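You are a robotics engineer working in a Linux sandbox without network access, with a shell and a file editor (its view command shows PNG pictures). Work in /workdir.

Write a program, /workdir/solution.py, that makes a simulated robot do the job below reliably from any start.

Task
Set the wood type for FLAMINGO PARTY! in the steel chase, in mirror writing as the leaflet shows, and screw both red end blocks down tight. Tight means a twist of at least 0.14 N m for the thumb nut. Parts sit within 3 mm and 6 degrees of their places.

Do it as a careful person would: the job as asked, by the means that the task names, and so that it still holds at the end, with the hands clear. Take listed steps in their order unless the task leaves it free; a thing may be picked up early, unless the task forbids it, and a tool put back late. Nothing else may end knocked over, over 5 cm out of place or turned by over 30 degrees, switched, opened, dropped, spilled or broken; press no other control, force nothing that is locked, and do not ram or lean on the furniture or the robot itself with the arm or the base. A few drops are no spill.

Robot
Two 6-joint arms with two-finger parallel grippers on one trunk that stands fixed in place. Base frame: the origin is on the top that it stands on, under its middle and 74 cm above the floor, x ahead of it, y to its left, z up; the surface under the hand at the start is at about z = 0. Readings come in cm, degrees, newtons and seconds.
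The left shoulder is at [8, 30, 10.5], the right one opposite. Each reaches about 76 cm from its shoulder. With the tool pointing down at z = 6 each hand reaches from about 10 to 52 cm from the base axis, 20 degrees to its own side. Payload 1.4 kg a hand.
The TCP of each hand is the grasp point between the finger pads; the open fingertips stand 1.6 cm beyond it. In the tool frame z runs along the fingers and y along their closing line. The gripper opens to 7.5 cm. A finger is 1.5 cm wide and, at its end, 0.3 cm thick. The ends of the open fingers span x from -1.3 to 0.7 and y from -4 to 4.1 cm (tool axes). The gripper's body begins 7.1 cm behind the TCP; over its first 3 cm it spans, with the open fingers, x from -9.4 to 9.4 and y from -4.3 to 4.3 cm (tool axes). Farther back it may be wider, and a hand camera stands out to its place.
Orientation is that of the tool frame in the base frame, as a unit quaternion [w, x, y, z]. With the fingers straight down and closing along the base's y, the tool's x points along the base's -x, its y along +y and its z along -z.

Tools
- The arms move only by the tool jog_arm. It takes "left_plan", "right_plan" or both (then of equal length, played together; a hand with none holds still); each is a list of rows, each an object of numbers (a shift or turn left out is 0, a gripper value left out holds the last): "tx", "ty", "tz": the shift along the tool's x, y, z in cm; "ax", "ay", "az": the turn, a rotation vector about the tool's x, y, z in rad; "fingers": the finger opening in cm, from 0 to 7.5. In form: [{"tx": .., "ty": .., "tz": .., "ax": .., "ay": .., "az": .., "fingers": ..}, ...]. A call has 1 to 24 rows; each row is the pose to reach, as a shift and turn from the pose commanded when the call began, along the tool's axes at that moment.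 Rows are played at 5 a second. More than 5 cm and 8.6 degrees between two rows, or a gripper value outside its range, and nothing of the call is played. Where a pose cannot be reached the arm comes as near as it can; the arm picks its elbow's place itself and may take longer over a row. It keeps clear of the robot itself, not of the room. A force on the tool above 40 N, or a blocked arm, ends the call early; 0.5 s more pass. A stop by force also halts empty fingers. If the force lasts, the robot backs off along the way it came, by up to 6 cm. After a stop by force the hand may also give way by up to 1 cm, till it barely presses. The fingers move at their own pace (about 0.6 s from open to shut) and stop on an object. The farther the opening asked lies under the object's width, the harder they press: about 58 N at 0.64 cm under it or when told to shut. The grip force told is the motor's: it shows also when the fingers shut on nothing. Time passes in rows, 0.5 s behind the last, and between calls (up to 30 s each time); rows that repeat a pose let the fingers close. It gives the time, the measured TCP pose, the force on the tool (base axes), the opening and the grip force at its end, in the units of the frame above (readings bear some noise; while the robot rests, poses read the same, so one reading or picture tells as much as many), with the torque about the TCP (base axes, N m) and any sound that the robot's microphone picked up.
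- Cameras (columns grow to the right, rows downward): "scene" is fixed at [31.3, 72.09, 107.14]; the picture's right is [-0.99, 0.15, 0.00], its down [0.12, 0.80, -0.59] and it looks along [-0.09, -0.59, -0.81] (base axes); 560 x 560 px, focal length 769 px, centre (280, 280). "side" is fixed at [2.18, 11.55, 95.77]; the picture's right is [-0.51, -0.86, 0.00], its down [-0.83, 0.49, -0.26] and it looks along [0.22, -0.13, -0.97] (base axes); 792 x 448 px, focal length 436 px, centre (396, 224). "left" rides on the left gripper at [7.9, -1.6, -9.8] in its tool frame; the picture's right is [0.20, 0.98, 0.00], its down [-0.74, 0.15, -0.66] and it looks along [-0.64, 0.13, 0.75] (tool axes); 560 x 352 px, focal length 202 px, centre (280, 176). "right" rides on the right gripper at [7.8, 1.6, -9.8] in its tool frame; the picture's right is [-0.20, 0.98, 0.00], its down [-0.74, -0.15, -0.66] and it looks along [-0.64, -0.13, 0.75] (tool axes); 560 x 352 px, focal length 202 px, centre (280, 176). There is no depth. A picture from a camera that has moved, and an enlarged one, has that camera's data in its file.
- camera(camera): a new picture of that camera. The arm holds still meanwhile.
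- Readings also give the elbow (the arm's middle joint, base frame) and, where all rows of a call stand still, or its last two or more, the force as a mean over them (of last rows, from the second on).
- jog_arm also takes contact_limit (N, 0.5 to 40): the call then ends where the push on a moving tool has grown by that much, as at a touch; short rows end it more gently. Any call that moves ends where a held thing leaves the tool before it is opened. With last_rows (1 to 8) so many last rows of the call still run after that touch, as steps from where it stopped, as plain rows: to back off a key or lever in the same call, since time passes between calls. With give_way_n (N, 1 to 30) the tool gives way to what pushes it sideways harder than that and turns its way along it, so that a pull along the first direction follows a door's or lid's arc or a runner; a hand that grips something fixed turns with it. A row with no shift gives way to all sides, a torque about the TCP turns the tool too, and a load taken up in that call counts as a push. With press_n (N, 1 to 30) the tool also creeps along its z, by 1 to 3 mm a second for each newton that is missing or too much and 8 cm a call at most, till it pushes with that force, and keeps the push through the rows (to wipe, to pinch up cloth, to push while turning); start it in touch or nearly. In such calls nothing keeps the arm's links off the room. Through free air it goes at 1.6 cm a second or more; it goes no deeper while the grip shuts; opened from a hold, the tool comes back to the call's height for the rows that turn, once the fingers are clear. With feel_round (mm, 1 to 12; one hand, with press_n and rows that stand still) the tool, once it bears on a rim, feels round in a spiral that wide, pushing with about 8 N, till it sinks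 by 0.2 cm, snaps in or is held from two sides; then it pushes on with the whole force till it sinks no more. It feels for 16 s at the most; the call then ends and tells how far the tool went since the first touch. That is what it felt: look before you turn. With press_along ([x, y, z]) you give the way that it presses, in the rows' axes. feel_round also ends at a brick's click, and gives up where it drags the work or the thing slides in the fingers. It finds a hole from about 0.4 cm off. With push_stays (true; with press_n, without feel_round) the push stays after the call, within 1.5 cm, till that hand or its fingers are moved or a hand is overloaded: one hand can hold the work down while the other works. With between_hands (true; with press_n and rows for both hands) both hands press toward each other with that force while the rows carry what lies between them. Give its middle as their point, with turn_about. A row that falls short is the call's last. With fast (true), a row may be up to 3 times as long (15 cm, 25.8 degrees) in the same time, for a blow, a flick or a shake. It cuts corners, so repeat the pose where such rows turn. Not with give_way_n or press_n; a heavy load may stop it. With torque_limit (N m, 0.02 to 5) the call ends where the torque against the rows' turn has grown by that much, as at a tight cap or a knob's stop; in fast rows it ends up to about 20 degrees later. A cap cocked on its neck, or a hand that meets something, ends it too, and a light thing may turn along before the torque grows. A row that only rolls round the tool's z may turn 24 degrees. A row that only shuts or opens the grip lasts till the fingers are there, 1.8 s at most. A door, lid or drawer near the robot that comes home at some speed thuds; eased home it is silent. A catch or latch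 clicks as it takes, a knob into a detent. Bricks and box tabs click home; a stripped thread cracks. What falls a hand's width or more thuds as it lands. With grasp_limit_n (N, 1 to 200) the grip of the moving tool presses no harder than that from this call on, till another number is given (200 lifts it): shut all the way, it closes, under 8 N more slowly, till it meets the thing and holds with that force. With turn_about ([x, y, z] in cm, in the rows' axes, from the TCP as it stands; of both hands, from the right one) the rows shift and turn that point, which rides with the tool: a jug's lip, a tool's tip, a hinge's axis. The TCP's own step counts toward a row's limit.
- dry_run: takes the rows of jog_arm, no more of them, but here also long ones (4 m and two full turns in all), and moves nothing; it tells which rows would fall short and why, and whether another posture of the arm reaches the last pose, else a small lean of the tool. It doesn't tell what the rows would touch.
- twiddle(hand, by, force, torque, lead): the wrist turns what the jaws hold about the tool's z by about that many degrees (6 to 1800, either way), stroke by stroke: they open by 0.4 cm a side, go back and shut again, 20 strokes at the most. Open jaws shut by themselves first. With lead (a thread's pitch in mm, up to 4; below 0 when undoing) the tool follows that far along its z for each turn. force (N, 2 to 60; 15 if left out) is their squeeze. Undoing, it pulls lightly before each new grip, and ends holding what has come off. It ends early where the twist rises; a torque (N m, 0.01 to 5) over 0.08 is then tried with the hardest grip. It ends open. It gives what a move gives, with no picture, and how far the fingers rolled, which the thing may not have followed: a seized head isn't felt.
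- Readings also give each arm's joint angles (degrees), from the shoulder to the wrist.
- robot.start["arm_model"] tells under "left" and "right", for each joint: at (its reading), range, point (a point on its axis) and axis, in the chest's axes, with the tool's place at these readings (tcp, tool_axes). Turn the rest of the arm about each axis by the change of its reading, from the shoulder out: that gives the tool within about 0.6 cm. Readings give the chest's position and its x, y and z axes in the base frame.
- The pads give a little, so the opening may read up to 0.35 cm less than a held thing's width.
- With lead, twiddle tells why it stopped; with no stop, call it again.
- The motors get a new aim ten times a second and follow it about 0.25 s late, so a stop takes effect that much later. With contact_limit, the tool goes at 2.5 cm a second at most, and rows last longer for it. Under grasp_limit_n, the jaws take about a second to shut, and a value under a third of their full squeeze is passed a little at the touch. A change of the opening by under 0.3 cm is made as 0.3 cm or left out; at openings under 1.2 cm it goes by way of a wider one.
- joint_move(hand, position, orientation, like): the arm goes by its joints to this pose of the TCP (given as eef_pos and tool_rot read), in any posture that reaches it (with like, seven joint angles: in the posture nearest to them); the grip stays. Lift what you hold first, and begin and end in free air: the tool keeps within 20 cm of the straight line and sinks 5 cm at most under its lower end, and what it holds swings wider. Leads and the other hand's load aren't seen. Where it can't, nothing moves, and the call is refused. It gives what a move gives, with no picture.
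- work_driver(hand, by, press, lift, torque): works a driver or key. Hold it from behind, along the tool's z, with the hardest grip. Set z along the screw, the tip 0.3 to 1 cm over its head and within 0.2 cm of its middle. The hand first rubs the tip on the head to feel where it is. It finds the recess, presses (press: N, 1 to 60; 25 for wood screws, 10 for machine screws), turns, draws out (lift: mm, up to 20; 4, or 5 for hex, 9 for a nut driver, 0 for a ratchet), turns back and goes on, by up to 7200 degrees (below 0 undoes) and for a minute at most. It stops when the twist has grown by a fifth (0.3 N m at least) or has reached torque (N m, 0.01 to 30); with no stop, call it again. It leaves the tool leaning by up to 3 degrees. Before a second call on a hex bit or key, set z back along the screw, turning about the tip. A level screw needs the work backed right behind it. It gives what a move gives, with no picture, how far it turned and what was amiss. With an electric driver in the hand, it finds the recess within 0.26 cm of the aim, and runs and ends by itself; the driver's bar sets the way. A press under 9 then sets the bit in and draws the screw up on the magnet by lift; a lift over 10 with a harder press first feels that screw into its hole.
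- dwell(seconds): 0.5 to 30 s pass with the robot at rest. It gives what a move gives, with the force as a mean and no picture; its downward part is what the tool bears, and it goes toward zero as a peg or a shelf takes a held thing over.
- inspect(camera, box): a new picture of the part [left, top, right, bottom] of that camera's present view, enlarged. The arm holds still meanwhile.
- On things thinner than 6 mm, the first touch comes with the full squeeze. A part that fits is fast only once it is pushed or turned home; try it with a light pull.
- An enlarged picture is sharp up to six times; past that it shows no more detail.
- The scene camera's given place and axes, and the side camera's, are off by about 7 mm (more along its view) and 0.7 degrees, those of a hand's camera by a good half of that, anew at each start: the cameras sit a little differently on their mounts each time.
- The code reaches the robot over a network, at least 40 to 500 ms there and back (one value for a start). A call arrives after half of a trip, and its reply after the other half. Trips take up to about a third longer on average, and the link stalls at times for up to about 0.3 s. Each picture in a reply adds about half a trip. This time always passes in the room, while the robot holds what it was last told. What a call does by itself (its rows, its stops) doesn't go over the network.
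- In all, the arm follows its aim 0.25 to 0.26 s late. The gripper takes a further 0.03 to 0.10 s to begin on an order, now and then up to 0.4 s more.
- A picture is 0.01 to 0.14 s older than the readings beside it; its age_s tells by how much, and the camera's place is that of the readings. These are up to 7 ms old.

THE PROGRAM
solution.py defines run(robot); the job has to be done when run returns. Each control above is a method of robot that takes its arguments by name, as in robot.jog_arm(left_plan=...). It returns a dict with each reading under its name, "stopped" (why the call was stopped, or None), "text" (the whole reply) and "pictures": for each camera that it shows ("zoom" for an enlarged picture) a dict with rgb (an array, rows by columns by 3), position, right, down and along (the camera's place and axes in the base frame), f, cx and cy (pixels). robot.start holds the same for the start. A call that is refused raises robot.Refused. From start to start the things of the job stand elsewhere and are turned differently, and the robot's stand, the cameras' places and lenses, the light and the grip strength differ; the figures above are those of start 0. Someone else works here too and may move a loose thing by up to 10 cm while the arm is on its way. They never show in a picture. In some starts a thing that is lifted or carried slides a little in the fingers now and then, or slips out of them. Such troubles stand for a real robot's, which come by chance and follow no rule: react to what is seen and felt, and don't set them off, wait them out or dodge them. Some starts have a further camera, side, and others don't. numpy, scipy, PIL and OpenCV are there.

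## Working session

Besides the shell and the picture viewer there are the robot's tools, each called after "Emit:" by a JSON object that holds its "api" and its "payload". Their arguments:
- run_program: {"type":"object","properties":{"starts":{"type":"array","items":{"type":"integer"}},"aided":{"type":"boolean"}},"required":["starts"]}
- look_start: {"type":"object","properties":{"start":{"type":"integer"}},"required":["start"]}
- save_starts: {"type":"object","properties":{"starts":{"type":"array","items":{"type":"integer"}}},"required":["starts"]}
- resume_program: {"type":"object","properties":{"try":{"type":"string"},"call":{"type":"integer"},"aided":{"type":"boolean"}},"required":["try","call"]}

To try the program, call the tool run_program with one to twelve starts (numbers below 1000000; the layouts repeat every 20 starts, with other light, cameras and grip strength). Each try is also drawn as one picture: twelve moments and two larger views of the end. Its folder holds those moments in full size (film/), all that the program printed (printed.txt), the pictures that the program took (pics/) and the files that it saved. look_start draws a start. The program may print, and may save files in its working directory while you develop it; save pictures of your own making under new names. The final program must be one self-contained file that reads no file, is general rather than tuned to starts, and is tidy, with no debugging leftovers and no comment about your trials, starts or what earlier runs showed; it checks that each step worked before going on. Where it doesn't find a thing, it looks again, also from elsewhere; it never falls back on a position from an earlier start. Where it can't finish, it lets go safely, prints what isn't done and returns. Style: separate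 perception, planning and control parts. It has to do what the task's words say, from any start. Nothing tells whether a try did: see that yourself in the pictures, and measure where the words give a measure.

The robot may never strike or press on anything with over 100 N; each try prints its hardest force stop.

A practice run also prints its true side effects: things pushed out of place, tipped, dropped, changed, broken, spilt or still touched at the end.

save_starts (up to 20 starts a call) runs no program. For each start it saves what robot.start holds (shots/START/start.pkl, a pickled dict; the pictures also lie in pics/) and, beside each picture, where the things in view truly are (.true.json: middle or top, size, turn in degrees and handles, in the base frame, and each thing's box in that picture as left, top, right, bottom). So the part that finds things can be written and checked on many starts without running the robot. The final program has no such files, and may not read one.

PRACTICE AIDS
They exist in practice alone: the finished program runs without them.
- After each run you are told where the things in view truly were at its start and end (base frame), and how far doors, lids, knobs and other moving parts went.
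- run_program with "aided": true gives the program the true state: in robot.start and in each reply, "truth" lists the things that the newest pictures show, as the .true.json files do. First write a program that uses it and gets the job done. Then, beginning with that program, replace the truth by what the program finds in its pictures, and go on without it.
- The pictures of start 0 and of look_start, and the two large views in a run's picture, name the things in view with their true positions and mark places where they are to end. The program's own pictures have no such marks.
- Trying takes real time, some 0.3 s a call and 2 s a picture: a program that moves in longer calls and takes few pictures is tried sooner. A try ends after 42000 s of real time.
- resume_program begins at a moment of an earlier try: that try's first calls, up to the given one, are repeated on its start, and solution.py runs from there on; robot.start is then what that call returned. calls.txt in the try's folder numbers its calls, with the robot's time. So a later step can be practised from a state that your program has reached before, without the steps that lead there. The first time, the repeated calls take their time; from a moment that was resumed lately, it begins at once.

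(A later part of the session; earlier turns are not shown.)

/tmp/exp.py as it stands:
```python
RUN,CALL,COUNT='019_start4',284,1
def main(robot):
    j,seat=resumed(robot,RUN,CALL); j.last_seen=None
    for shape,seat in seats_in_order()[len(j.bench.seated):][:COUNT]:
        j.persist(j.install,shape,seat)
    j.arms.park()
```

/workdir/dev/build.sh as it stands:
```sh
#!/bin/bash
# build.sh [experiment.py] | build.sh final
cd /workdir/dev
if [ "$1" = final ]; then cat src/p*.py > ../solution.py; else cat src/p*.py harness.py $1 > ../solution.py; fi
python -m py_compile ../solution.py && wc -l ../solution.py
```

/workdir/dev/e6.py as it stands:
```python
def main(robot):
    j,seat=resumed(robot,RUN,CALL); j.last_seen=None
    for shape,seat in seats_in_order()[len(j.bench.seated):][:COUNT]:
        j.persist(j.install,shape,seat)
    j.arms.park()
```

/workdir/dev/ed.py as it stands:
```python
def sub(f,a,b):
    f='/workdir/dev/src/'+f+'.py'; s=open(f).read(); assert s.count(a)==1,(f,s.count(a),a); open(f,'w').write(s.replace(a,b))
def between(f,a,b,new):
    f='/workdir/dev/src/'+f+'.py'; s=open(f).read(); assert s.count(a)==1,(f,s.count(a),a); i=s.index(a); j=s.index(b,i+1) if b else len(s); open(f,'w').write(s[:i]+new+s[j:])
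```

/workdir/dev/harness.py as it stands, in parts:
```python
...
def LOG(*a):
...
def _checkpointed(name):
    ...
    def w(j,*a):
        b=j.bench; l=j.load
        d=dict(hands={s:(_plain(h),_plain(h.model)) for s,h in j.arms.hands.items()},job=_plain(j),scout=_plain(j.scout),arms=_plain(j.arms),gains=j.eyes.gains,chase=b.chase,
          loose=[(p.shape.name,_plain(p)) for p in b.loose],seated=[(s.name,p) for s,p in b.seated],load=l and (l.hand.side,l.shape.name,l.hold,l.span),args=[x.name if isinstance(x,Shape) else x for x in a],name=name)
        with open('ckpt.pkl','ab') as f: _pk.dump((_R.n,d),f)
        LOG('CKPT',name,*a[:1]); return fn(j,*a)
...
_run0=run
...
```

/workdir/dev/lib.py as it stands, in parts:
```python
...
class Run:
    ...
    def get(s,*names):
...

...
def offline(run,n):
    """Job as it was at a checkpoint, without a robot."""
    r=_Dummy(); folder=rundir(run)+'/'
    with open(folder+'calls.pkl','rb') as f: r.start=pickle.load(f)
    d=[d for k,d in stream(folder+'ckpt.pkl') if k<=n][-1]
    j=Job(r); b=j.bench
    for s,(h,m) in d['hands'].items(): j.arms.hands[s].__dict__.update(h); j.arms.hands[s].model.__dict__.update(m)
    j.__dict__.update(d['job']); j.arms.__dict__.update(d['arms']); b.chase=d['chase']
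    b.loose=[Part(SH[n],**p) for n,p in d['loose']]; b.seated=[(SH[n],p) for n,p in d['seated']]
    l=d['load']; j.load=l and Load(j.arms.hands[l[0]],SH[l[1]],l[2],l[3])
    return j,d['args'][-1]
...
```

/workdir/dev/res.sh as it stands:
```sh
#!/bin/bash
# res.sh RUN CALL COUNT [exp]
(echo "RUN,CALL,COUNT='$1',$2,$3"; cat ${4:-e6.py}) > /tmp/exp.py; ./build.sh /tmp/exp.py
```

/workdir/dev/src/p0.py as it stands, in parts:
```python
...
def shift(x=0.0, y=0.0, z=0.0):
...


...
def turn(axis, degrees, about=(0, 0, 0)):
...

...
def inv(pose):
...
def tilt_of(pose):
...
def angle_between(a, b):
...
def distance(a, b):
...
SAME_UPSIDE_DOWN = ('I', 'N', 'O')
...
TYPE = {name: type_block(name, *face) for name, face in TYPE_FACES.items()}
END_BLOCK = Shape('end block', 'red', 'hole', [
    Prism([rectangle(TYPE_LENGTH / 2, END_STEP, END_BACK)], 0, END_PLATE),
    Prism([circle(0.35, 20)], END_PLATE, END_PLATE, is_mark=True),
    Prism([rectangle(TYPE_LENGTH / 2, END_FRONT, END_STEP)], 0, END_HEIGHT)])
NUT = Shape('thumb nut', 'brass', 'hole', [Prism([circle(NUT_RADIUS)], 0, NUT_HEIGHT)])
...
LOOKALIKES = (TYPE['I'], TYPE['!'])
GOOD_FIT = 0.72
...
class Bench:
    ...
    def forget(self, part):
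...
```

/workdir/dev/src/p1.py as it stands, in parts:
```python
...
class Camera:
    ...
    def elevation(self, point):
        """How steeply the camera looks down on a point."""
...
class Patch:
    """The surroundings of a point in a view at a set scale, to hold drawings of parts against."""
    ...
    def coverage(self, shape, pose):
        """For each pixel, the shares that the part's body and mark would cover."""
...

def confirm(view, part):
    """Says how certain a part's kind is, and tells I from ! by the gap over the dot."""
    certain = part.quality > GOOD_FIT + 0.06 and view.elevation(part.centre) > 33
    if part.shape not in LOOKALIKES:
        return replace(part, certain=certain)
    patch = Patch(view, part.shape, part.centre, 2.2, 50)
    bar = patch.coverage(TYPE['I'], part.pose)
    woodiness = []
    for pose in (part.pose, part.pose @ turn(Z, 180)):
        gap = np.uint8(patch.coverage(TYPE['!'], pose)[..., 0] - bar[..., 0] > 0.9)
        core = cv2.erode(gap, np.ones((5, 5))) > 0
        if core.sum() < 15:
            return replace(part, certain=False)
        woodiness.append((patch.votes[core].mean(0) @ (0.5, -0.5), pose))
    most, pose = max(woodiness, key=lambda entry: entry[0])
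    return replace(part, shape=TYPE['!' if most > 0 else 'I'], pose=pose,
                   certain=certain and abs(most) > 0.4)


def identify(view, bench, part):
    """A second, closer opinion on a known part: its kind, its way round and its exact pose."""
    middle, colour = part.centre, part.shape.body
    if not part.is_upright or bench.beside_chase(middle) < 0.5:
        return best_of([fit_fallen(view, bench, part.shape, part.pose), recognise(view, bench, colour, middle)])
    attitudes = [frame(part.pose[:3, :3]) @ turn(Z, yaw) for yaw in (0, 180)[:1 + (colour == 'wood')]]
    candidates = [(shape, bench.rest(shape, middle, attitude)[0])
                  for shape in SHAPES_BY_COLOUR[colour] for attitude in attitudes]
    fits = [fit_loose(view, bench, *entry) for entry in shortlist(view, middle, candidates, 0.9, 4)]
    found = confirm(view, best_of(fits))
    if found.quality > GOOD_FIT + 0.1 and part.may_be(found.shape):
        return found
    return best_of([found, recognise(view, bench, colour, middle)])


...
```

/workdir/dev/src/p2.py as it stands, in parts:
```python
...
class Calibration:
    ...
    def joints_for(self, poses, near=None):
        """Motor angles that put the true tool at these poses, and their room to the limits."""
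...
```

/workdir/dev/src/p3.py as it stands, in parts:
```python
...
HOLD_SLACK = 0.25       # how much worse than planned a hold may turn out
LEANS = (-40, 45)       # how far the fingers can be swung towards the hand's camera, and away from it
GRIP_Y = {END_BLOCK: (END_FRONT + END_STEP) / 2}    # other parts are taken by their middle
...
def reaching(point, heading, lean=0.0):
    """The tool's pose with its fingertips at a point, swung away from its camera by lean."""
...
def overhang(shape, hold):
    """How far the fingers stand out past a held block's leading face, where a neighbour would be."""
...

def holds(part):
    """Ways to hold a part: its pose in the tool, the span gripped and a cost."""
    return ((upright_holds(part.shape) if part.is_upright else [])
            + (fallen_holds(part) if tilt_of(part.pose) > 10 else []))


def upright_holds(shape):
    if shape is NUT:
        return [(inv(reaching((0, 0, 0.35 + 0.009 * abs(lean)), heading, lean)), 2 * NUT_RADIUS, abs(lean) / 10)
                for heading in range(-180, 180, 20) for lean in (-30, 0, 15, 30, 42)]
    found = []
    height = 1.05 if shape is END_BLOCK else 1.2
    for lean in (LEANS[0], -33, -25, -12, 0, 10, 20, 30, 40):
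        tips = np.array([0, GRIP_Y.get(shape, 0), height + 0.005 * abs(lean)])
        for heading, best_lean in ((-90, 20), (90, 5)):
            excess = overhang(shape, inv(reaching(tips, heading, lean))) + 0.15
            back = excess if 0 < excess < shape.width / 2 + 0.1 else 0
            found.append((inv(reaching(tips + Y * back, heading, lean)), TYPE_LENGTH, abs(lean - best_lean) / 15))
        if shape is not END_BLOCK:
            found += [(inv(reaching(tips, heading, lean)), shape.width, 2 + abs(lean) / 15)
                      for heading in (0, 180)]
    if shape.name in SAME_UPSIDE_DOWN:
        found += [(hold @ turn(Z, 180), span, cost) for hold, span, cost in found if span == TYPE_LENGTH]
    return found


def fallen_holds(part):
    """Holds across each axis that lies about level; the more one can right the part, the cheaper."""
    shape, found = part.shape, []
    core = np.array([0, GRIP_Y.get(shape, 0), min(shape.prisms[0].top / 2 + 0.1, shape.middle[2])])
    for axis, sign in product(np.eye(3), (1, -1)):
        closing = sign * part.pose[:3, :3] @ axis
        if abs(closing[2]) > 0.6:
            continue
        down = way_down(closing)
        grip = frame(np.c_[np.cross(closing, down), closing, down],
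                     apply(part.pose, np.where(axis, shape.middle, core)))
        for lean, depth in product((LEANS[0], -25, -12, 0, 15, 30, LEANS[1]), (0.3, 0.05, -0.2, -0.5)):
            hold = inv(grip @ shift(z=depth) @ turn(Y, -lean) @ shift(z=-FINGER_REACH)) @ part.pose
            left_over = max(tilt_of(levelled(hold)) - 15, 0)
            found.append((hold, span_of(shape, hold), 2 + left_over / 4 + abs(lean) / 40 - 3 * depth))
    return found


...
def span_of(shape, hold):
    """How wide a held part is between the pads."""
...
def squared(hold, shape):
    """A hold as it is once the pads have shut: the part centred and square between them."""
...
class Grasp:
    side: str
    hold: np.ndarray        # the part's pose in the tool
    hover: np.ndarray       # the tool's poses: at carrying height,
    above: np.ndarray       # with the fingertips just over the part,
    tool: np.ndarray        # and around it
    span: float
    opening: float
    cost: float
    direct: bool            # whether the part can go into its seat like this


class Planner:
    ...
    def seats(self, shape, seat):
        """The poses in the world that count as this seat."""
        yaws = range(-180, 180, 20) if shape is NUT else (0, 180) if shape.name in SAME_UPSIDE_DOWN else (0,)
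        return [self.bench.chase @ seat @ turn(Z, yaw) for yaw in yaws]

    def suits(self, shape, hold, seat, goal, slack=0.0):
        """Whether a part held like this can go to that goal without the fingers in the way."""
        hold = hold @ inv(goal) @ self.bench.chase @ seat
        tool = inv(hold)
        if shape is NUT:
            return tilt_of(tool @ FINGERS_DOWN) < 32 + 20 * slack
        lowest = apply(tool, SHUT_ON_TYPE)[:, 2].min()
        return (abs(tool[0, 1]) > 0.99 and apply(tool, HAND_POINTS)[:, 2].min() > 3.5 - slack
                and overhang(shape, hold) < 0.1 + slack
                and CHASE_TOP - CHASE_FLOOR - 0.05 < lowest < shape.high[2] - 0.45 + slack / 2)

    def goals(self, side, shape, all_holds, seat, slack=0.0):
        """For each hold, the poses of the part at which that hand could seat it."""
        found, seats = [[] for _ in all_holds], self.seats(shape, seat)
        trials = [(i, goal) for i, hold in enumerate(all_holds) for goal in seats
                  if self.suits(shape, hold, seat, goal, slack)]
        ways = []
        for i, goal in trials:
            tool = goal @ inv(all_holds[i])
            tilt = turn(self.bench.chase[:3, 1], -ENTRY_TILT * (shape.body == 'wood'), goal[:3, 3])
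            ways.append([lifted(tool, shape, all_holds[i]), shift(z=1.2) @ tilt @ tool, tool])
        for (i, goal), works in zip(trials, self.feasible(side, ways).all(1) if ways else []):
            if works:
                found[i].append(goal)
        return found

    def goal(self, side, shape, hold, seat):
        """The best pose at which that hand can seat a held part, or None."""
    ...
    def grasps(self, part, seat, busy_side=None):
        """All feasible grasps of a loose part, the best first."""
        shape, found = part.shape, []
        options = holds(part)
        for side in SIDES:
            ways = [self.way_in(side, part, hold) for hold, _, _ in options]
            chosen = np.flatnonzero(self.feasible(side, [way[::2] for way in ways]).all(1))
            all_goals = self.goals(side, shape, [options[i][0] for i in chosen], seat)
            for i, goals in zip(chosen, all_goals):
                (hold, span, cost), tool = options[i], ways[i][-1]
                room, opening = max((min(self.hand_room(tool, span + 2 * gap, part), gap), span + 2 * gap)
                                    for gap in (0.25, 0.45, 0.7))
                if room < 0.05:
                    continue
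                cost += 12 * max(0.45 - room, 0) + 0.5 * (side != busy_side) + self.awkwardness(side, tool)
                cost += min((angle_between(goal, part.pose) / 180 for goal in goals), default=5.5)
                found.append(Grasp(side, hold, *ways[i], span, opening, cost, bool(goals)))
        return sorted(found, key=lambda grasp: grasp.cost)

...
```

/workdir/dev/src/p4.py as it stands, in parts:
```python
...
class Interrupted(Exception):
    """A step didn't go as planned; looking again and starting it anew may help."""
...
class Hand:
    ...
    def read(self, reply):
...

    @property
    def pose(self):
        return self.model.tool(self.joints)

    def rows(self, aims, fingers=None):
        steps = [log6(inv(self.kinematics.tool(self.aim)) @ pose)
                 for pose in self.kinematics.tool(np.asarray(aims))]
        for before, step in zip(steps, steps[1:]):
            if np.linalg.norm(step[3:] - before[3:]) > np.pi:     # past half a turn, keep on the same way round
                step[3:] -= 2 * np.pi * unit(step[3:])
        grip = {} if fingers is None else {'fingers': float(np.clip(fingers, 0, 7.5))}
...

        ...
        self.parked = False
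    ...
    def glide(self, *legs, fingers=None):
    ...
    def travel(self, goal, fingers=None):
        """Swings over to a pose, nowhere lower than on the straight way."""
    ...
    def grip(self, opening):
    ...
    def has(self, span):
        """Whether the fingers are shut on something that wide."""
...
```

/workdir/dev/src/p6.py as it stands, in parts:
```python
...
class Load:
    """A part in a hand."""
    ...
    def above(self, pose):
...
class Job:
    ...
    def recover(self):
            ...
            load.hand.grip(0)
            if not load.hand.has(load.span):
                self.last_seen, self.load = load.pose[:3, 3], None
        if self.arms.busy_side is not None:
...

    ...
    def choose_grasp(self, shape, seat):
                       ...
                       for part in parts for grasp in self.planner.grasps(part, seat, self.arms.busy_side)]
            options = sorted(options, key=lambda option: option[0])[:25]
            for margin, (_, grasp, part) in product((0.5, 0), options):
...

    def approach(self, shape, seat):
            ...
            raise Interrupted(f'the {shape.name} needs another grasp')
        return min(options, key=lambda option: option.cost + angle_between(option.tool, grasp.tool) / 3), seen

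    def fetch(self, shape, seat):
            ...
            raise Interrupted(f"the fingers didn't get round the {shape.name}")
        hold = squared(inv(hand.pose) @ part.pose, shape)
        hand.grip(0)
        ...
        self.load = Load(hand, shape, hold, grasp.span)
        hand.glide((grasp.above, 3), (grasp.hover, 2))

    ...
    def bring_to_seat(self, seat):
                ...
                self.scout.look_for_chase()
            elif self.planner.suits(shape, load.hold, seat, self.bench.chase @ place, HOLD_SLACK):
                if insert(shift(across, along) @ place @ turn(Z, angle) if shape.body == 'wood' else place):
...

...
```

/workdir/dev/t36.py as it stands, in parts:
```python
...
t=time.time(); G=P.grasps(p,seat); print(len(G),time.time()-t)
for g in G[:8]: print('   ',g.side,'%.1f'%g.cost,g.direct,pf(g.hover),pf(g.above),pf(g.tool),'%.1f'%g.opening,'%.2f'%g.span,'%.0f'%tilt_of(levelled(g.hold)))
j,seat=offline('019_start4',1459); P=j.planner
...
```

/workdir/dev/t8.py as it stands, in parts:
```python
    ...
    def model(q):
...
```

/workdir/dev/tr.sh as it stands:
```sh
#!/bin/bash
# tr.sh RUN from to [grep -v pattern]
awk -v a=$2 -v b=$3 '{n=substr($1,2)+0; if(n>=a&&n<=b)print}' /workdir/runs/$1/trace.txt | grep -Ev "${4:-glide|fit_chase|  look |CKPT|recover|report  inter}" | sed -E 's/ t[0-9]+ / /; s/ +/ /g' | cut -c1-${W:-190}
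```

```bash
cd /workdir/dev; cat > /tmp/ed4.py <<'E'
import sys; sys.path.insert(0,'/workdir/dev')
from ed import *
between('p3','def holds(part):','def fallen_holds','''def holds(part):
    """Ways to hold a part: its pose in the tool, and a cost."""
    return ((upright_holds(part.shape) if part.is_upright else [])
            + (fallen_holds(part) if tilt_of(part.pose) > 10 else []))


def upright_holds(shape):
    if shape is NUT:
        return [(inv(reaching((0, 0, 0.35 + 0.009 * abs(lean)), heading, lean)), abs(lean) / 10)
                for heading in range(-180, 180, 20) for lean in (LEANS[0], -30, 0, 15, 30, 42)]
    found = []
    headings = (-90, 90) if shape is END_BLOCK else (-90, 90, 0, 180)
    for lean, heading in product((LEANS[0], -33, -25, -12, 0, 10, 20, 30, 40), headings):
        tips = np.array([0, GRIP_Y.get(shape, 0), (1.05 if shape is END_BLOCK else 1.2) + 0.005 * abs(lean)])
        if lean < -30:      # close to an arm's foot, only a skewed hold may be left; the pads square it
            found += [(inv(reaching(tips, heading + skewed, lean) @ shift(x=-0.3)), 4) for skewed in (-14, 14)]
        if heading % 180 == 0:
            found.append((inv(reaching(tips, heading, lean)), 2 + abs(lean) / 15))
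            continue
        excess = overhang(shape, inv(reaching(tips, heading, lean))) + 0.15
        back = excess if 0 < excess < shape.width / 2 + 0.1 else 0
        hold, cost = inv(reaching(tips + Y * back, heading, lean)), abs(lean - (20 if heading < 0 else 5)) / 15
        found += [(hold @ turn(Z, yaw), cost) for yaw in (0, 180)[:1 + (shape.name in SAME_UPSIDE_DOWN)]]
    return found


''')
sub('p3',"found.append((hold, span_of(shape, hold), 2 + left_over","found.append((hold, 2 + left_over")
sub('p3',"for hold, _, _ in options]","for hold, _ in options]")
sub('p3',"""                (hold, span, cost), tool = options[i], ways[i][-1]
""","""                (hold, cost), tool = options[i], ways[i][-1]
                span = span_of(shape, hold)
""")
sub('p3',"Grasp(side, hold, *ways[i], span, opening,","Grasp(side, hold, *ways[i], opening,")
sub('p3',"    span: float\n","")
sub('p6',"""    span: float

""","""
    @property
    def span(self):
        return span_of(self.shape, squared(self.hold, self.shape))

    @property
    def is_held(self):
        return self.hand.has(self.span)

""")
sub('p6',"if not load.hand.has(load.span):\n                self.last","if not load.is_held:\n                self.last")
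sub('p6',"if not load.hand.has(load.span):\n            raise","if not load.is_held:\n            raise")
between('p6',"        hold = squared(inv(hand.pose)","        hand.glide((grasp.above, 3), (grasp","""        load = Load(hand, shape, squared(inv(hand.pose) @ part.pose, shape))
        hand.grip(0)
        if not load.is_held:
            raise Interrupted(f"the fingers didn't shut on the {shape.name}")
        self.bench.forget(part)
        self.load = load
""")
sub('p6',"option[0])[:25]","option[0])[:40]")
sub('p6',"angle_between(option.tool, grasp.tool) / 3), seen","angle_between(option.tool, grasp.tool) / 2), seen")
E
python /tmp/ed4.py; sed -i 's/l.hold,l.span)/l.hold)/; s/,l\[2\],l\[3\])/,l[2])/' harness.py lib.py; sed -i "s/,'%.2f'%g.span//" t36.py; python t36.py | cut -c1-150| tail -13; ./res.sh 019_start4 284 1
```

```text
36 0.12283730506896973
    right 9.4 False [-16.46 -35.32 6.13 y-55.9 t39.9] [-18.53 -33.14 3.52 y-55.9 t39.9] [-18.53 -33.14 2.03 y-55.9 t39.9] 4.0 0
    right 9.8 True [-16.64 -35.01 6.28 y-55.9 t24.9] [-18.72 -32.85 3.75 y-55.9 t24.9] [-18.72 -32.85 2.18 y-55.9 t24.9] 4.0 0
    right 10.3 False [-16.04 -35.25 5.94 y-41.9 t39.9] [-18.16 -33.13 3.52 y-41.9 t39.9] [-18.17 -33.13 1.84 y-41.9 t39.9] 4.4 0
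    right 11.8 False [-16.54 -35.18 6.21 y-55.9 t32.9] [-18.61 -33.01 3.64 y-55.9 t32.9] [-18.61 -33.01 2.11 y-55.9 t32.9] 4.0 0
    right 12.7 False [-16.15 -35.16 6.05 y-41.9 t32.9] [-18.27 -33.04 3.64 y-41.9 t32.9] [-18.27 -33.04 1.95 y-41.9 t32.9] 4.4 0
    right 13.7 True [-17.25 -34.01 6.13 y-55.9 t40.1] [-19.37 -31.89 3.52 y-55.9 t40.1] [-19.37 -31.89 2.03 y-55.9 t40.1] 4.0 0
    right 13.9 True [-16.82 -34.72 6.33 y-55.9 t11.9] [-18.92 -32.56 3.86 y-55.9 t11.9] [-18.92 -32.57 2.23 y-55.9 t11.9] 4.0 0
    right 13.9 True [-17.25 -34.00 6.24 y-55.9 t30.1] [-19.38 -31.89 3.68 y-55.9 t30.1] [-19.38 -31.89 2.14 y-55.9 t30.1] 4.0 0
    right 14.1 False [-15.59 -33.74 5.94 y20.1 t40.0] [-17.92 -31.85 3.52 y20.1 t40.0] [-17.92 -31.86 1.83 y20.1 t40.0] 4.0 0
    right 14.7 False [-16.65 -34.17 6.33 y34.1 t12.0] [-18.83 -32.10 3.86 y34.1 t12.0] [-18.83 -32.10 2.23 y34.1 t12.0] 3.4 0
    right 14.9 False [-16.30 -33.90 6.28 y34.1 t25.0] [-18.55 -31.91 3.74 y34.1 t25.0] [-18.54 -31.91 2.18 y34.1 t25.0] 3.4 0
    right 15.0 False [-18.14 -35.62 5.94 y-131.8 t39.9] [-19.95 -33.22 3.52 y-131.8 t39.9] [-19.94 -33.23 1.84 y-131.8 t39.9] 4.0 0
2405 ../solution.py
```

Emit:
{"api": "resume_program", "payload": {"try": "019_start4", "call": 284}}

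```text
start 4: the program ran to its end; ended at 442 s after 90 calls; force stops 0; side effects: none; picture: runs/022_start4/film.png
truly, at the start (base frame, cm): type chase middle [26.8, -4.4, 1.7], turned -90.0 degrees; letter block middle [22.2, -26.7, 1.8], turned -90.0 degrees; letter block middle [29.2, -21.1, 1.8], turned -90.0 degrees; letter block middle [36.4, 17.5, 1.8], turned -90.0 degrees; letter block middle [29.2, -26.7, 1.8], turned -90.0 degrees; letter block middle [36.4, 11.9, 1.8], turned -90.0 degrees; letter block middle [29.2, -32.3, 1.8], turned -90.0 degrees; letter block middle [36.2, -26.7, 1.8], turned -90.0 degrees; letter block middle [29.4, 17.5, 1.8], turned -90.0 degrees; flamingo block middle [29.4, 23.1, 1.8], turned -90.0 degrees; letter block middle [22.4, 11.9, 1.8], turned -90.0 degrees; letter block middle [12.6, -36.8, 1.2], turned 124.0 degrees; letter block middle [29.4, 11.9, 1.8], turned -90.0 degrees; letter block middle [22.2, -21.1, 1.8], turned -90.0 degrees; letter block middle [22.4, 23.1, 1.8], turned -90.0 degrees; exclamation block middle [36.2, -21.1, 1.8], turned -90.0 degrees
truly, at the end (base frame, cm): type chase middle [26.7, -4.4, 1.7], turned -90.0 degrees; letter block middle [29.4, -13.1, 2.2], turned -90.0 degrees; letter block middle [29.4, -11.5, 2.2], turned -90.0 degrees; letter block middle [29.4, -9.7, 2.2], turned -90.0 degrees; letter block middle [29.4, -7.7, 2.2], turned -90.0 degrees; letter block middle [29.4, -6.0, 2.2], turned -90.0 degrees; letter block middle [29.4, -4.5, 2.2], turned -90.0 degrees; letter block middle [29.4, -2.7, 2.2], turned -90.0 degrees; letter block middle [29.4, -0.7, 2.2], turned -90.0 degrees; flamingo block middle [24.0, -12.8, 2.2], turned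 -90.0 degrees; letter block middle [24.0, -10.9, 2.2], turned -90.0 degrees; letter block middle [24.0, -9.1, 2.2], turned -90.0 degrees; letter block middle [29.3, 11.9, 1.8], turned -90.0 degrees; letter block middle [22.2, -21.1, 1.8], turned -90.0 degrees; letter block middle [22.4, 23.1, 1.8], turned -90.0 degrees; exclamation block middle [36.2, -21.1, 1.8], turned -90.0 degrees
calls 90 t 441.5 cpu 6
```

```bash
cd /workdir/dev; W=170 ./tr.sh 022_start4 0 100 'fit_chase|  look |CKPT|dry_run'; W=400 ./tr.sh 022_start4 0 100 | grep -c dry_run
```

```text
#2 glide left [-2.13 39.00 11.10 y10.4 t0.0] err [ 0.05 -0.19 0.3 ] [ 0.2 -0.4 -0.2] F [ 0.7 -0.2 0.4] w 3.47
#4 glide right [4.60 -16.45 11.60 y16.4 t0.0] err [ 0.01 -0.14 -0. ] [-0.1 0. 0.2] F [-0.5 -0.7 -0.3] w 7.49
#6 recognise -> <! q0.94 [4.50 -16.49 -0.00 y-0.1 t0.1]>
#6 look_at [ 4.51 -16.48 1.14] -> True
#7 glide right [-6.06 -39.00 11.10 y-34.4 t0.0] err [-0.08 -0.11 0.04] [-0.5 0. -0.3] F [ 0.5 0. -0.1] w 7.49
#9 recognise -> <A q0.87 [-19.03 -32.26 -0.60 y-146.3 t0.2]>
#9 find A None -> None
#48 choose_grasp A [-2.70 -4.63 0.42 y0.0 t0.0] -> (G(right c10.3 d0 o4.4 [-18.11 -33.11 1.84 y-42.3 t39.8]) <A q0.87 [-19.03 -32.26 -0.60 y-146.3 t0.2]>)
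#49 glide right [-15.97 -35.21 5.94 y-42.3 t39.8] err [-0.06 0. 0.12] [0. 0.3 0.2] F [ 0. -0.1 -0.2] w 4.49
#51 identify -> <A q0.90 [-19.16 -32.30 -0.59 y-146.1 t0.5]>
#52 glide right [-18.25 -33.13 3.54 y-42.0 t39.5] err [-0.15 -0.01 0.29] [0.2 0.4 0.2] F [ 0.8 0.1 -0.6] w 4.49
#53 glide right [-18.25 -33.13 3.54 y-42.0 t39.5] err [-0.1 0.07 -0.01] [-0. 0.3 0. ] F [-0.4 -0.1 0.1] w 4.49
#54 glide right [-18.24 -33.13 1.85 y-42.0 t39.5] err [-0.07 -0.02 0.04] [-0.1 0.2 0. ] F [-1.1 -0.3 0.1] w 4.49
#55 grip right 0 w 2.50 [-18.37 -33.06 1.83 y-42.2 t40.1]
#56 glide right [-16.14 -35.27 5.96 y-42.0 t39.5] err [ 0.11 -0.08 -0.31] [-0.6 -0.3 0.2] F [-0.9 0.7 -0.3] w 2.50
#56 fetch A [-2.70 -4.63 0.42 y0.0 t0.0] -> None
#56 bring_to_seat RAISED Interrupted("the A doesn't go into its place as it is held")
#57 grip right 0 w 2.50 [-16.03 -35.37 5.66 y-42.0 t38.9]
#58 glide right [-16.03 -35.37 6.16 y-42.0 t38.9] err [ 0.15 -0.09 -0.28] [-0.4 -0.5 0. ] F [-0.2 0.2 0.4] w 2.50
#58 recover -> None
#61 glide right [-12.61 -20.95 5.98 y120.1 t40.0] err [0.07 0.04 0.06] [ 0.3 -0.1 -0.3] F [-0.1 0.4 -0.1] w 2.50
#63 fit_held -> <A q0.52 [-12.19 -21.27 3.37 y29.8 t1.7]>
#64 glide right [-12.28 -21.62 2.39 y120.1 t40.7] err [-0.01 -0.03 -0.06] [ 0. -0.1 0.1] F [-0.3 0.1 0.5] w 2.50
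#66 grip right 4.00 w 4.02 [-12.31 -21.69 2.30 y120.2 t40.8]
#67 glide right [-12.31 -21.69 6.30 y120.2 t40.8] err [ 0.03 0.09 -0.05] [ 0.7 -0.3 0.2] F [ 0.1 -0.3 -0.1] w 4.02
#67 put_aside [-2.70 -4.63 0.42 y0.0 t0.0] -> None
#67 find A [-12.03 -22.06 -0.28] -> None
#68 choose_grasp A [-2.70 -4.63 0.42 y0.0 t0.0] -> (G(right c2.5 d1 o4.0 [-12.00 -22.00 2.80 y120.0 t0.0]) <A q1.00 [-12.00 -22.00 0.00 y30.0 t0.0]>)
#69 glide right [-11.27 -21.82 6.30 y120.0 t0.0] err [0.18 0.01 0.01] [-0. -0.4 0. ] F [0.4 0. 0.5] w 4.52
#71 identify -> <A q0.93 [-12.10 -22.04 -0.01 y30.7 t0.3]>
#72 glide right [-12.10 -22.05 4.49 y120.7 t0.3] err [ 0.03 0.06 -0.05] [-0.1 -0.6 -0.1] F [-0.6 -0.1 0.9] w 4.02
#73 glide right [-12.10 -22.05 2.79 y120.7 t0.3] err [ 0.05 -0.08 -0.14] [-0.3 0.1 0.2] F [-0.3 -0.3 -0.4] w 4.02
#74 glide right [-12.10 -22.05 2.79 y120.7 t0.3] err [-0.01 -0.02 0.01] [-0. -0. 0.3] F [ 0.6 0.1 -0.6] w 4.02
#75 grip right 0 w 2.50 [-12.10 -22.04 2.86 y120.8 t0.5]
#76 glide right [-11.27 -21.84 6.30 y120.7 t0.3] err [-0.13 0.05 -0.28] [-0.1 0.3 0. ] F [-1.2 0.2 -0.9] w 2.50
#76 fetch A [-2.70 -4.63 0.42 y0.0 t0.0] -> None
#78 glide right [-7.76 -4.54 6.31 y89.9 t0.0] err [-0.12 0.23 -0.13] [0.4 0.1 0.3] F [ 0.3 -0.8 -0.3] w 2.50
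#80 fit_held -> <A q0.59 [-7.87 -4.36 3.14 y0.2 t1.0]>
#81 glide right [-7.87 -3.83 4.86 y89.7 t8.8] err [-0.05 0.13 -0.02] [ 0. -0. 0.1] F [ 0. -0.5 0.1] w 2.50
#82 glide right [-7.82 -3.83 3.37 y89.7 t0.8] err [ 0.04 0.09 -0.13] [-0.2 -0.3 0.1] F [-0.3 0.1 1.3] w 2.50
#83 glide right [-7.82 -4.54 3.37 y89.7 t0.8] err [ 0.07 -0.22 -0.06] [-0.7 -0.3 0.1] F [0.7 3. 0.5] w 2.50
#83 slide_in [-2.70 -4.63 0.42 y0.0 t0.0] -> True
#85 grip right 3.50 w 3.47 [-7.72 -4.49 3.29 y89.9 t1.3]
#86 glide right [-7.72 -4.49 6.29 y89.9 t1.3] err [ 0.04 0.07 -0.09] [0.1 0.1 0.1] F [ 0. 1.1 -0.7] w 3.47
#86 bring_to_seat [-2.70 -4.63 0.42 y0.0 t0.0] -> None
#88 fit_seated -> <A q0.95 [-7.81 -4.50 0.41 y-0.1 t1.7]>
#88 check_seat A -> <A q0.95 [-7.81 -4.50 0.41 y-0.1 t1.7]>
#88 install A [-2.70 -4.63 0.42 y0.0 t0.0] -> None
#90 glide right [-6.00 -39.00 11.10 y-34.3 t0.0] err [ 0.06 -0.05 0.17] [-0.7 0.1 0.1] F [-0.5 1.5 -1.8] w 3.47
38
```

```bash
cd /workdir/dev; grep CKPT ../runs/019_start6/trace.txt | awk '{n=substr($1,2)+0; if(n>270&&n<292)print}'; sed -i 's/; j.last_seen=None//' e6.py; N=$(grep CKPT ../runs/019_start6/trace.txt | awk '{n=substr($1,2)+0; if(n>277){print n; exit}}'); echo $N; ./res.sh 019_start6 $N 2
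```

```text
#276 t333 CKPT bring_to_seat [-2.70 -6.50 0.42 y0.0 t0.0]
#280 t337 CKPT fetch P
#284 t339 CKPT fetch P
#288 t344 CKPT fetch P
280
2405 ../solution.py
```

Emit:
{"api": "resume_program", "payload": {"try": "019_start6", "call": 280}}

```text
start 6: the program ran to its end; ended at 486 s after 98 calls; force stops 0; side effects: none; picture: runs/023_start6/film.png
truly, at the start (base frame, cm): type chase middle [31.2, -4.3, 1.7], turned -90.0 degrees; letter block middle [26.7, -26.6, 1.8], turned -90.0 degrees; letter block middle [33.3, -19.9, 1.8], turned -99.0 degrees; letter block middle [40.7, 17.6, 1.8], turned -90.0 degrees; letter block middle [33.7, -26.6, 1.8], turned -90.0 degrees; letter block middle [48.0, 6.3, 1.8], turned 163.0 degrees; letter block middle [33.7, -32.2, 1.8], turned -90.0 degrees; letter block middle [40.7, -26.6, 1.8], turned -90.0 degrees; letter block middle [33.7, 17.6, 1.8], turned -90.0 degrees; flamingo block middle [33.7, 23.2, 1.8], turned -90.0 degrees; letter block middle [26.7, 12.0, 1.8], turned -90.0 degrees; letter block middle [25.9, -38.8, 1.5], turned 174.0 degrees; letter block middle [33.7, 12.0, 1.8], turned -90.0 degrees; letter block middle [26.7, -21.0, 1.8], turned -90.0 degrees; letter block middle [26.7, 23.2, 1.8], turned -90.0 degrees; exclamation block middle [40.7, -21.0, 1.8], turned -90.0 degrees
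truly, at the end (base frame, cm): type chase middle [31.1, -4.3, 1.7], turned -90.0 degrees; letter block middle [33.8, -13.0, 2.2], turned -90.0 degrees; letter block middle [33.8, -11.4, 2.2], turned -90.0 degrees; letter block middle [28.5, -8.9, 2.2], turned -90.0 degrees; letter block middle [33.8, -7.6, 2.2], turned -90.0 degrees; letter block middle [33.9, -5.9, 2.2], turned 90.0 degrees; letter block middle [33.8, -4.5, 2.2], turned -90.0 degrees; letter block middle [33.8, -2.6, 2.2], turned -90.0 degrees; letter block middle [33.9, -0.6, 2.2], turned -90.0 degrees; flamingo block middle [28.4, -12.7, 2.2], turned -90.0 degrees; letter block middle [28.4, -10.8, 2.2], turned -90.0 degrees; letter block middle [33.8, -9.6, 2.2], turned -90.0 degrees; letter block middle [33.7, 12.0, 1.8], turned -90.0 degrees; letter block middle [26.7, -21.0, 1.8], turned -90.0 degrees; letter block middle [26.7, 23.2, 1.8], turned -90.0 degrees; exclamation block middle [40.7, -21.0, 1.8], turned -90.0 degrees
calls 98 t 485.8 cpu 22
```

```bash
cd /workdir/dev; W=170 ./tr.sh 023_start6 0 80
```

```text
#4 recognise_fallen -> <P? q0.90 [-7.41 3.96 1.75 y-14.6 t89.7]>
#4 recognise -> <P? q0.90 [-7.41 3.96 1.75 y-14.6 t89.7]>
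#4 look_at [-7.37 -3.82 4.1 ] -> True
#4 find P [-7.37 -3.82 4.1 ] -> None
#5 choose_grasp P [-2.70 -6.50 0.42 y0.0 t0.0] -> (G(left c26.5 d0 o3.7 [-7.67 5.07 3.05 y13.0 t0.3]) <P? q0.90 [-7.41 3.96 1.75 y-14.6 t89.7]>)
#8 recognise_fallen -> <P? q0.90 [-7.54 3.94 1.78 y-4.7 t87.2]>
#8 recognise -> <P? q0.90 [-7.54 3.94 1.78 y-4.7 t87.2]>
#8 identify -> <P? q0.90 [-7.40 3.97 1.70 y-12.3 t88.4]>
#12 grip left 0 w 2.24 [-7.74 5.09 3.09 y13.2 t1.5]
#13 fetch P [-2.70 -6.50 0.42 y0.0 t0.0] -> None
#13 bring_to_seat RAISED Interrupted("the P doesn't go into its place as it is held")
#14 grip left 0 w 2.24 [-7.62 4.99 6.10 y13.5 t1.8]
#19 fit_held -> <P q0.93 [5.09 -6.42 4.40 y-120.4 t88.7]>
#22 grip left 3.69 w 3.73 [4.37 -5.62 2.67 y60.7 t25.2]
#23 put_aside [-2.70 -6.50 0.42 y0.0 t0.0] -> None
#23 find P [ 5. -6.63 1.36] -> None
#25 choose_grasp P [-2.70 -6.50 0.42 y0.0 t0.0] -> (G(right c9.4 d0 o4.0 [3.06 -5.46 1.70 y-30.0 t45.0]) <P? q1.00 [4.99 -6.57 0.87 y-120.0 t90.0]>)
#28 recognise_fallen -> <P? q0.84 [5.20 -6.44 0.85 y61.0 t89.9]>
#28 recognise -> <P? q0.84 [5.20 -6.44 0.85 y61.0 t89.9]>
#28 identify -> <P? q0.84 [5.20 -6.44 0.85 y61.0 t89.9]>
#34 grip right 0 w 2.51 [3.18 -5.42 1.82 y-28.8 t45.0]
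#35 fetch P [-2.70 -6.50 0.42 y0.0 t0.0] -> None
#35 bring_to_seat RAISED Interrupted("the P doesn't go into its place as it is held")
#36 grip right 0 w 2.51 [3.20 -5.44 5.44 y-28.8 t45.0]
#41 fit_held -> <P q0.70 [6.22 -6.65 3.31 y30.0 t6.4]>
#44 grip right 4.00 w 4.03 [6.51 -6.88 2.74 y-59.7 t39.8]
#45 put_aside [-2.70 -6.50 0.42 y0.0 t0.0] -> None
#45 find P [ 6.02 -6.35 0.26] -> None
#46 choose_grasp P [-2.70 -6.50 0.42 y0.0 t0.0] -> (G(right c1.9 d1 o4.0 [6.00 -6.00 2.80 y120.0 t0.0]) <P q1.00 [6.00 -6.00 0.00 y30.0 t0.0]>)
#51 identify -> <P q0.94 [6.11 -6.39 -0.00 y32.6 t0.2]>
#54 grip right 0 w 2.48 [6.09 -6.44 2.75 y122.6 t0.2]
#55 fetch P [-2.70 -6.50 0.42 y0.0 t0.0] -> None
#59 fit_held -> <P q0.67 [-7.84 -6.58 3.38 y1.0 t1.0]>
#65 slide_in [-2.70 -6.49 0.42 y0.0 t0.0] -> True
#67 grip right 3.50 w 3.50 [-7.94 -6.21 3.20 y89.0 t0.8]
#68 bring_to_seat [-2.70 -6.50 0.42 y0.0 t0.0] -> None
#70 fit_seated -> <P q0.94 [-7.80 -6.39 0.44 y-0.0 t1.9]>
#70 check_seat P -> <P q0.94 [-7.80 -6.39 0.44 y-0.0 t1.9]>
#70 install P [-2.70 -6.50 0.42 y0.0 t0.0] -> None
#70 find A None -> None
#74 choose_grasp A [-2.70 -4.63 0.42 y0.0 t0.0] -> (G(left c1.7 d1 o4.0 [4.55 22.63 2.80 y-90.7 t20.2]) <A q0.92 [4.54 22.07 -0.00 y-0.7 t0.2]>)
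#77 identify -> <A q0.96 [4.49 22.06 0.00 y0.2 t0.3]>
#80 grip left 0 w 2.51 [4.54 22.67 2.64 y-89.6 t20.1]
```

```bash
cd /workdir/dev; cat > /tmp/ed5.py <<'E'
import sys; sys.path.insert(0,'/workdir/dev')
from ed import *
sub('p3','''        hold, cost = inv(reaching(tips + Y * back, heading, lean)), abs(lean - (20 if heading < 0 else 5)) / 15
        found += [(hold @ turn(Z, yaw), cost) for yaw in (0, 180)[:1 + (shape.name in SAME_UPSIDE_DOWN)]]
''','''        found.append((inv(reaching(tips + Y * back, heading, lean)), abs(lean - (20 if heading < 0 else 5)) / 15))
''')
sub('p3','''        yaws = range(-180, 180, 20) if shape is NUT else (0, 180) if shape.name in SAME_UPSIDE_DOWN else (0,)
        return [self.bench.chase @ seat @ turn(Z, yaw) for yaw in yaws]
''','''        return [self.bench.chase @ seat @ turn(Z, yaw) for yaw in (range(-180, 180, 20) if shape is NUT else [0])]
''')
between('p3','    def suits','        if shape is NUT:\n            return tilt','''    def suits(self, shape, hold, slack=0.0):
        """Whether a part held like this can go into its seat without the fingers in the way."""
        tool = inv(hold)
''')
between('p3','        trials = [(i, goal)','        ways = []','''        trials = [(i, goal) for i, hold in enumerate(all_holds) if self.suits(shape, hold, slack) for goal in seats]
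''')
sub('p6',"self.planner.suits(shape, load.hold, seat, self.bench.chase @ place, HOLD_SLACK)","self.planner.suits(shape, load.hold, HOLD_SLACK)")
between('p1','def confirm','def identify','''def confirm(view, part):
    """Says how certain a part's kind is. A letter with no top or bottom stays the way it lies."""
    part = replace(part, certain=part.quality > GOOD_FIT + 0.06 and view.elevation(part.centre) > 33)
    if part.shape in LOOKALIKES:
        part = tell_by_gap(view, part)
    if part.shape.name in SAME_UPSIDE_DOWN and part.pose[0, 0] < 0:
        return replace(part, pose=part.pose @ turn(Z, 180))
    return part


def tell_by_gap(view, part):
    """Tells I from ! by the gap over the dot."""
    patch = Patch(view, part.shape, part.centre, 2.2, 50)
    bar = patch.coverage(TYPE['I'], part.pose)
    woodiness = []
    for pose in (part.pose, part.pose @ turn(Z, 180)):
        gap = np.uint8(patch.coverage(TYPE['!'], pose)[..., 0] - bar[..., 0] > 0.9)
        core = cv2.erode(gap, np.ones((5, 5))) > 0
        if core.sum() < 15:
            return replace(part, certain=False)
        woodiness.append((patch.votes[core].mean(0) @ (0.5, -0.5), pose))
    most, pose = max(woodiness, key=lambda entry: entry[0])
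    return replace(part, shape=TYPE['!' if most > 0 else 'I'], pose=pose, certain=part.certain and abs(most) > 0.4)


''')
E
python /tmp/ed5.py
cat > e7.py <<'E'
def with_drops(chance,seed):
    rng=np.random.default_rng(seed); carry=Job.carry_over; dropped={}
    def carry_over(j,pose):
        load=j.load; hand=load.hand; key=len(j.bench.seated); goal=load.above(pose)
        if dropped.get(key,0)<1 and distance(hand.pose,goal)>5 and rng.random()<chance:
            dropped[key]=dropped.get(key,0)+1
            end=hand.model.joints_for([goal])[0][0]; share=rng.uniform(0.35,1.0); more=min(share+5/distance(hand.pose,goal),1)
            a,b=(hand.model.tool(hand.joints+s*(end-hand.joints)) for s in (share,more)); a[2,3]=b[2,3]=goal[2,3]
            hand.travel(a); LOG('DROP',load.shape,load.pose); hand.glide((b,2),fingers=load.span+1.2)
            raise Interrupted('dropped')
        return carry(j,pose)
    Job.carry_over=carry_over
def main(robot):
    with_drops(0.55,int(abs(robot.start['left_eef_pos'][0])*100)); _run0(robot)
E
./build.sh e7.py; python t33.py | cut -c1-120 | tail -5
```

```text
2415 ../solution.py
017_start8 N q0.89 e5.8 [ -2.46 -27.69  -0.  ] yaw 179.7 tilt 0.2 29 0.2s
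    right 2.9 True [-2.46 -27.69 2.80 y-90.3 t0.2] 4.0
    right 2.9 True [-2.46 -27.43 2.82 y-90.3 t10.2] 4.0
    right 3.5 True [-2.46 -27.34 2.80 y-90.2 t20.2] 4.0
    right 3.7 True [-2.46 -28.02 2.82 y-90.3 t11.8] 4.0
```

Emit:
{"api": "run_program", "payload": {"starts": [9,12]}}

```text
start 9: the program ran to its end; ended at 876 s after 524 calls; force stops 0; side effects: none; picture: runs/024_start9/film.png
truly, at the start (base frame, cm): type chase middle [31.2, -4.3, 1.7], turned -90.0 degrees; letter block middle [26.7, -26.6, 1.8], turned -90.0 degrees; letter block middle [33.7, -21.0, 1.8], turned -90.0 degrees; letter block middle [40.7, 17.6, 1.8], turned -90.0 degrees; letter block middle [33.7, -26.6, 1.8], turned -90.0 degrees; letter block middle [40.7, 12.0, 1.8], turned -90.0 degrees; letter block middle [33.7, -32.2, 1.8], turned -90.0 degrees; letter block middle [40.7, -26.6, 1.8], turned -90.0 degrees; letter block middle [33.7, 17.6, 1.8], turned -90.0 degrees; flamingo block middle [33.7, 23.2, 1.8], turned -90.0 degrees; letter block middle [26.7, 12.0, 1.8], turned -90.0 degrees; letter block middle [16.7, -33.9, 1.2], turned -78.0 degrees; letter block middle [33.7, 12.0, 1.8], turned -90.0 degrees; letter block middle [26.7, -21.0, 1.8], turned -90.0 degrees; letter block middle [26.7, 23.2, 1.8], turned -90.0 degrees; exclamation block middle [40.7, -21.0, 1.8], turned -90.0 degrees
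truly, at the end (base frame, cm): type chase middle [31.2, -4.3, 1.7], turned -90.0 degrees; letter block middle [33.8, -12.9, 2.2], turned -90.0 degrees; letter block middle [33.8, -11.4, 2.2], turned -90.0 degrees; letter block middle [37.7, -3.0, 1.8], turned -92.0 degrees; letter block middle [33.9, -7.5, 2.2], turned -90.0 degrees; letter block middle [40.9, -0.4, 1.2], turned -1.0 degrees; letter block middle [33.7, -32.2, 1.8], turned -90.0 degrees; letter block middle [40.7, -26.6, 1.8], turned -90.0 degrees; letter block middle [33.7, 17.6, 1.8], turned -90.0 degrees; flamingo block middle [33.7, 23.2, 1.8], turned -90.0 degrees; letter block middle [26.7, 12.0, 1.8], turned -90.0 degrees; letter block middle [33.9, -9.6, 2.2], turned -90.0 degrees; letter block middle [33.7, 12.0, 1.8], turned -90.0 degrees; letter block middle [26.7, -21.0, 1.8], turned -90.0 degrees; letter block middle [26.7, 23.2, 1.8], turned -90.0 degrees; exclamation block middle [40.7, -21.0, 1.8], turned -90.0 degrees
Stopped: there is no place to put the I down.
Not in place or not tight: I, N, G, O, flamingo, P, A, R, T, Y, !, balloon, end block, end block, thumb nut, thumb nut
calls 524 t 875.8 cpu 232

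start 12: the program ran to its end; ended at 1386 s after 958 calls; force stops 0; side effects: none; picture: runs/024_start12/film.png
truly, at the start (base frame, cm): type chase middle [30.8, -4.3, 1.7], turned -91.0 degrees; letter block middle [26.1, -26.6, 1.8], turned -91.0 degrees; letter block middle [33.1, -21.0, 1.8], turned -91.0 degrees; letter block middle [40.6, 17.5, 1.8], turned -91.0 degrees; letter block middle [33.1, -26.6, 1.8], turned -91.0 degrees; letter block middle [49.3, 4.7, 1.8], turned 153.0 degrees; letter block middle [33.0, -32.2, 1.8], turned -91.0 degrees; letter block middle [40.1, -26.7, 1.8], turned -91.0 degrees; letter block middle [33.6, 17.6, 1.8], turned -91.0 degrees; flamingo block middle [33.7, 23.2, 1.8], turned -91.0 degrees; letter block middle [26.5, 12.0, 1.8], turned -91.0 degrees; letter block middle [27.7, -35.3, 1.8], turned -128.0 degrees; letter block middle [33.5, 12.0, 1.8], turned -91.0 degrees; letter block middle [26.1, -21.0, 1.8], turned -91.0 degrees; letter block middle [26.7, 23.2, 1.8], turned -91.0 degrees; exclamation block middle [40.1, -21.1, 1.8], turned -91.0 degrees
truly, at the end (base frame, cm): type chase middle [30.8, -4.4, 1.7], turned -91.0 degrees; letter block middle [33.3, -13.0, 2.2], turned -91.0 degrees; letter block middle [33.4, -11.4, 2.2], turned -91.0 degrees; letter block middle [40.4, 11.7, 1.8], turned -30.0 degrees; letter block middle [33.4, -7.1, 2.0], turned 96.0 degrees; letter block middle [33.5, -5.3, 2.2], turned 90.0 degrees; letter block middle [33.0, -32.2, 1.8], turned -91.0 degrees; letter block middle [40.0, -26.7, 1.8], turned -91.0 degrees; letter block middle [33.6, 17.6, 1.8], turned -91.0 degrees; flamingo block middle [33.6, 23.2, 1.8], turned -91.0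 degrees; letter block middle [26.5, 12.0, 1.8], turned -91.0 degrees; letter block middle [33.4, -9.5, 2.0], turned 62.0 degrees; letter block middle [33.5, 12.0, 1.8], turned -91.0 degrees; letter block middle [26.1, -21.0, 1.8], turned -91.0 degrees; letter block middle [26.6, 23.2, 1.8], turned -91.0 degrees; exclamation block middle [40.1, -21.1, 1.8], turned -91.0 degrees
Stopped: the I can't be found.
Not in place or not tight: I, N, G, O, flamingo, P, A, R, T, Y, !, balloon, end block, end block, thumb nut, thumb nut
calls 958 t 1386.3 cpu 407
```

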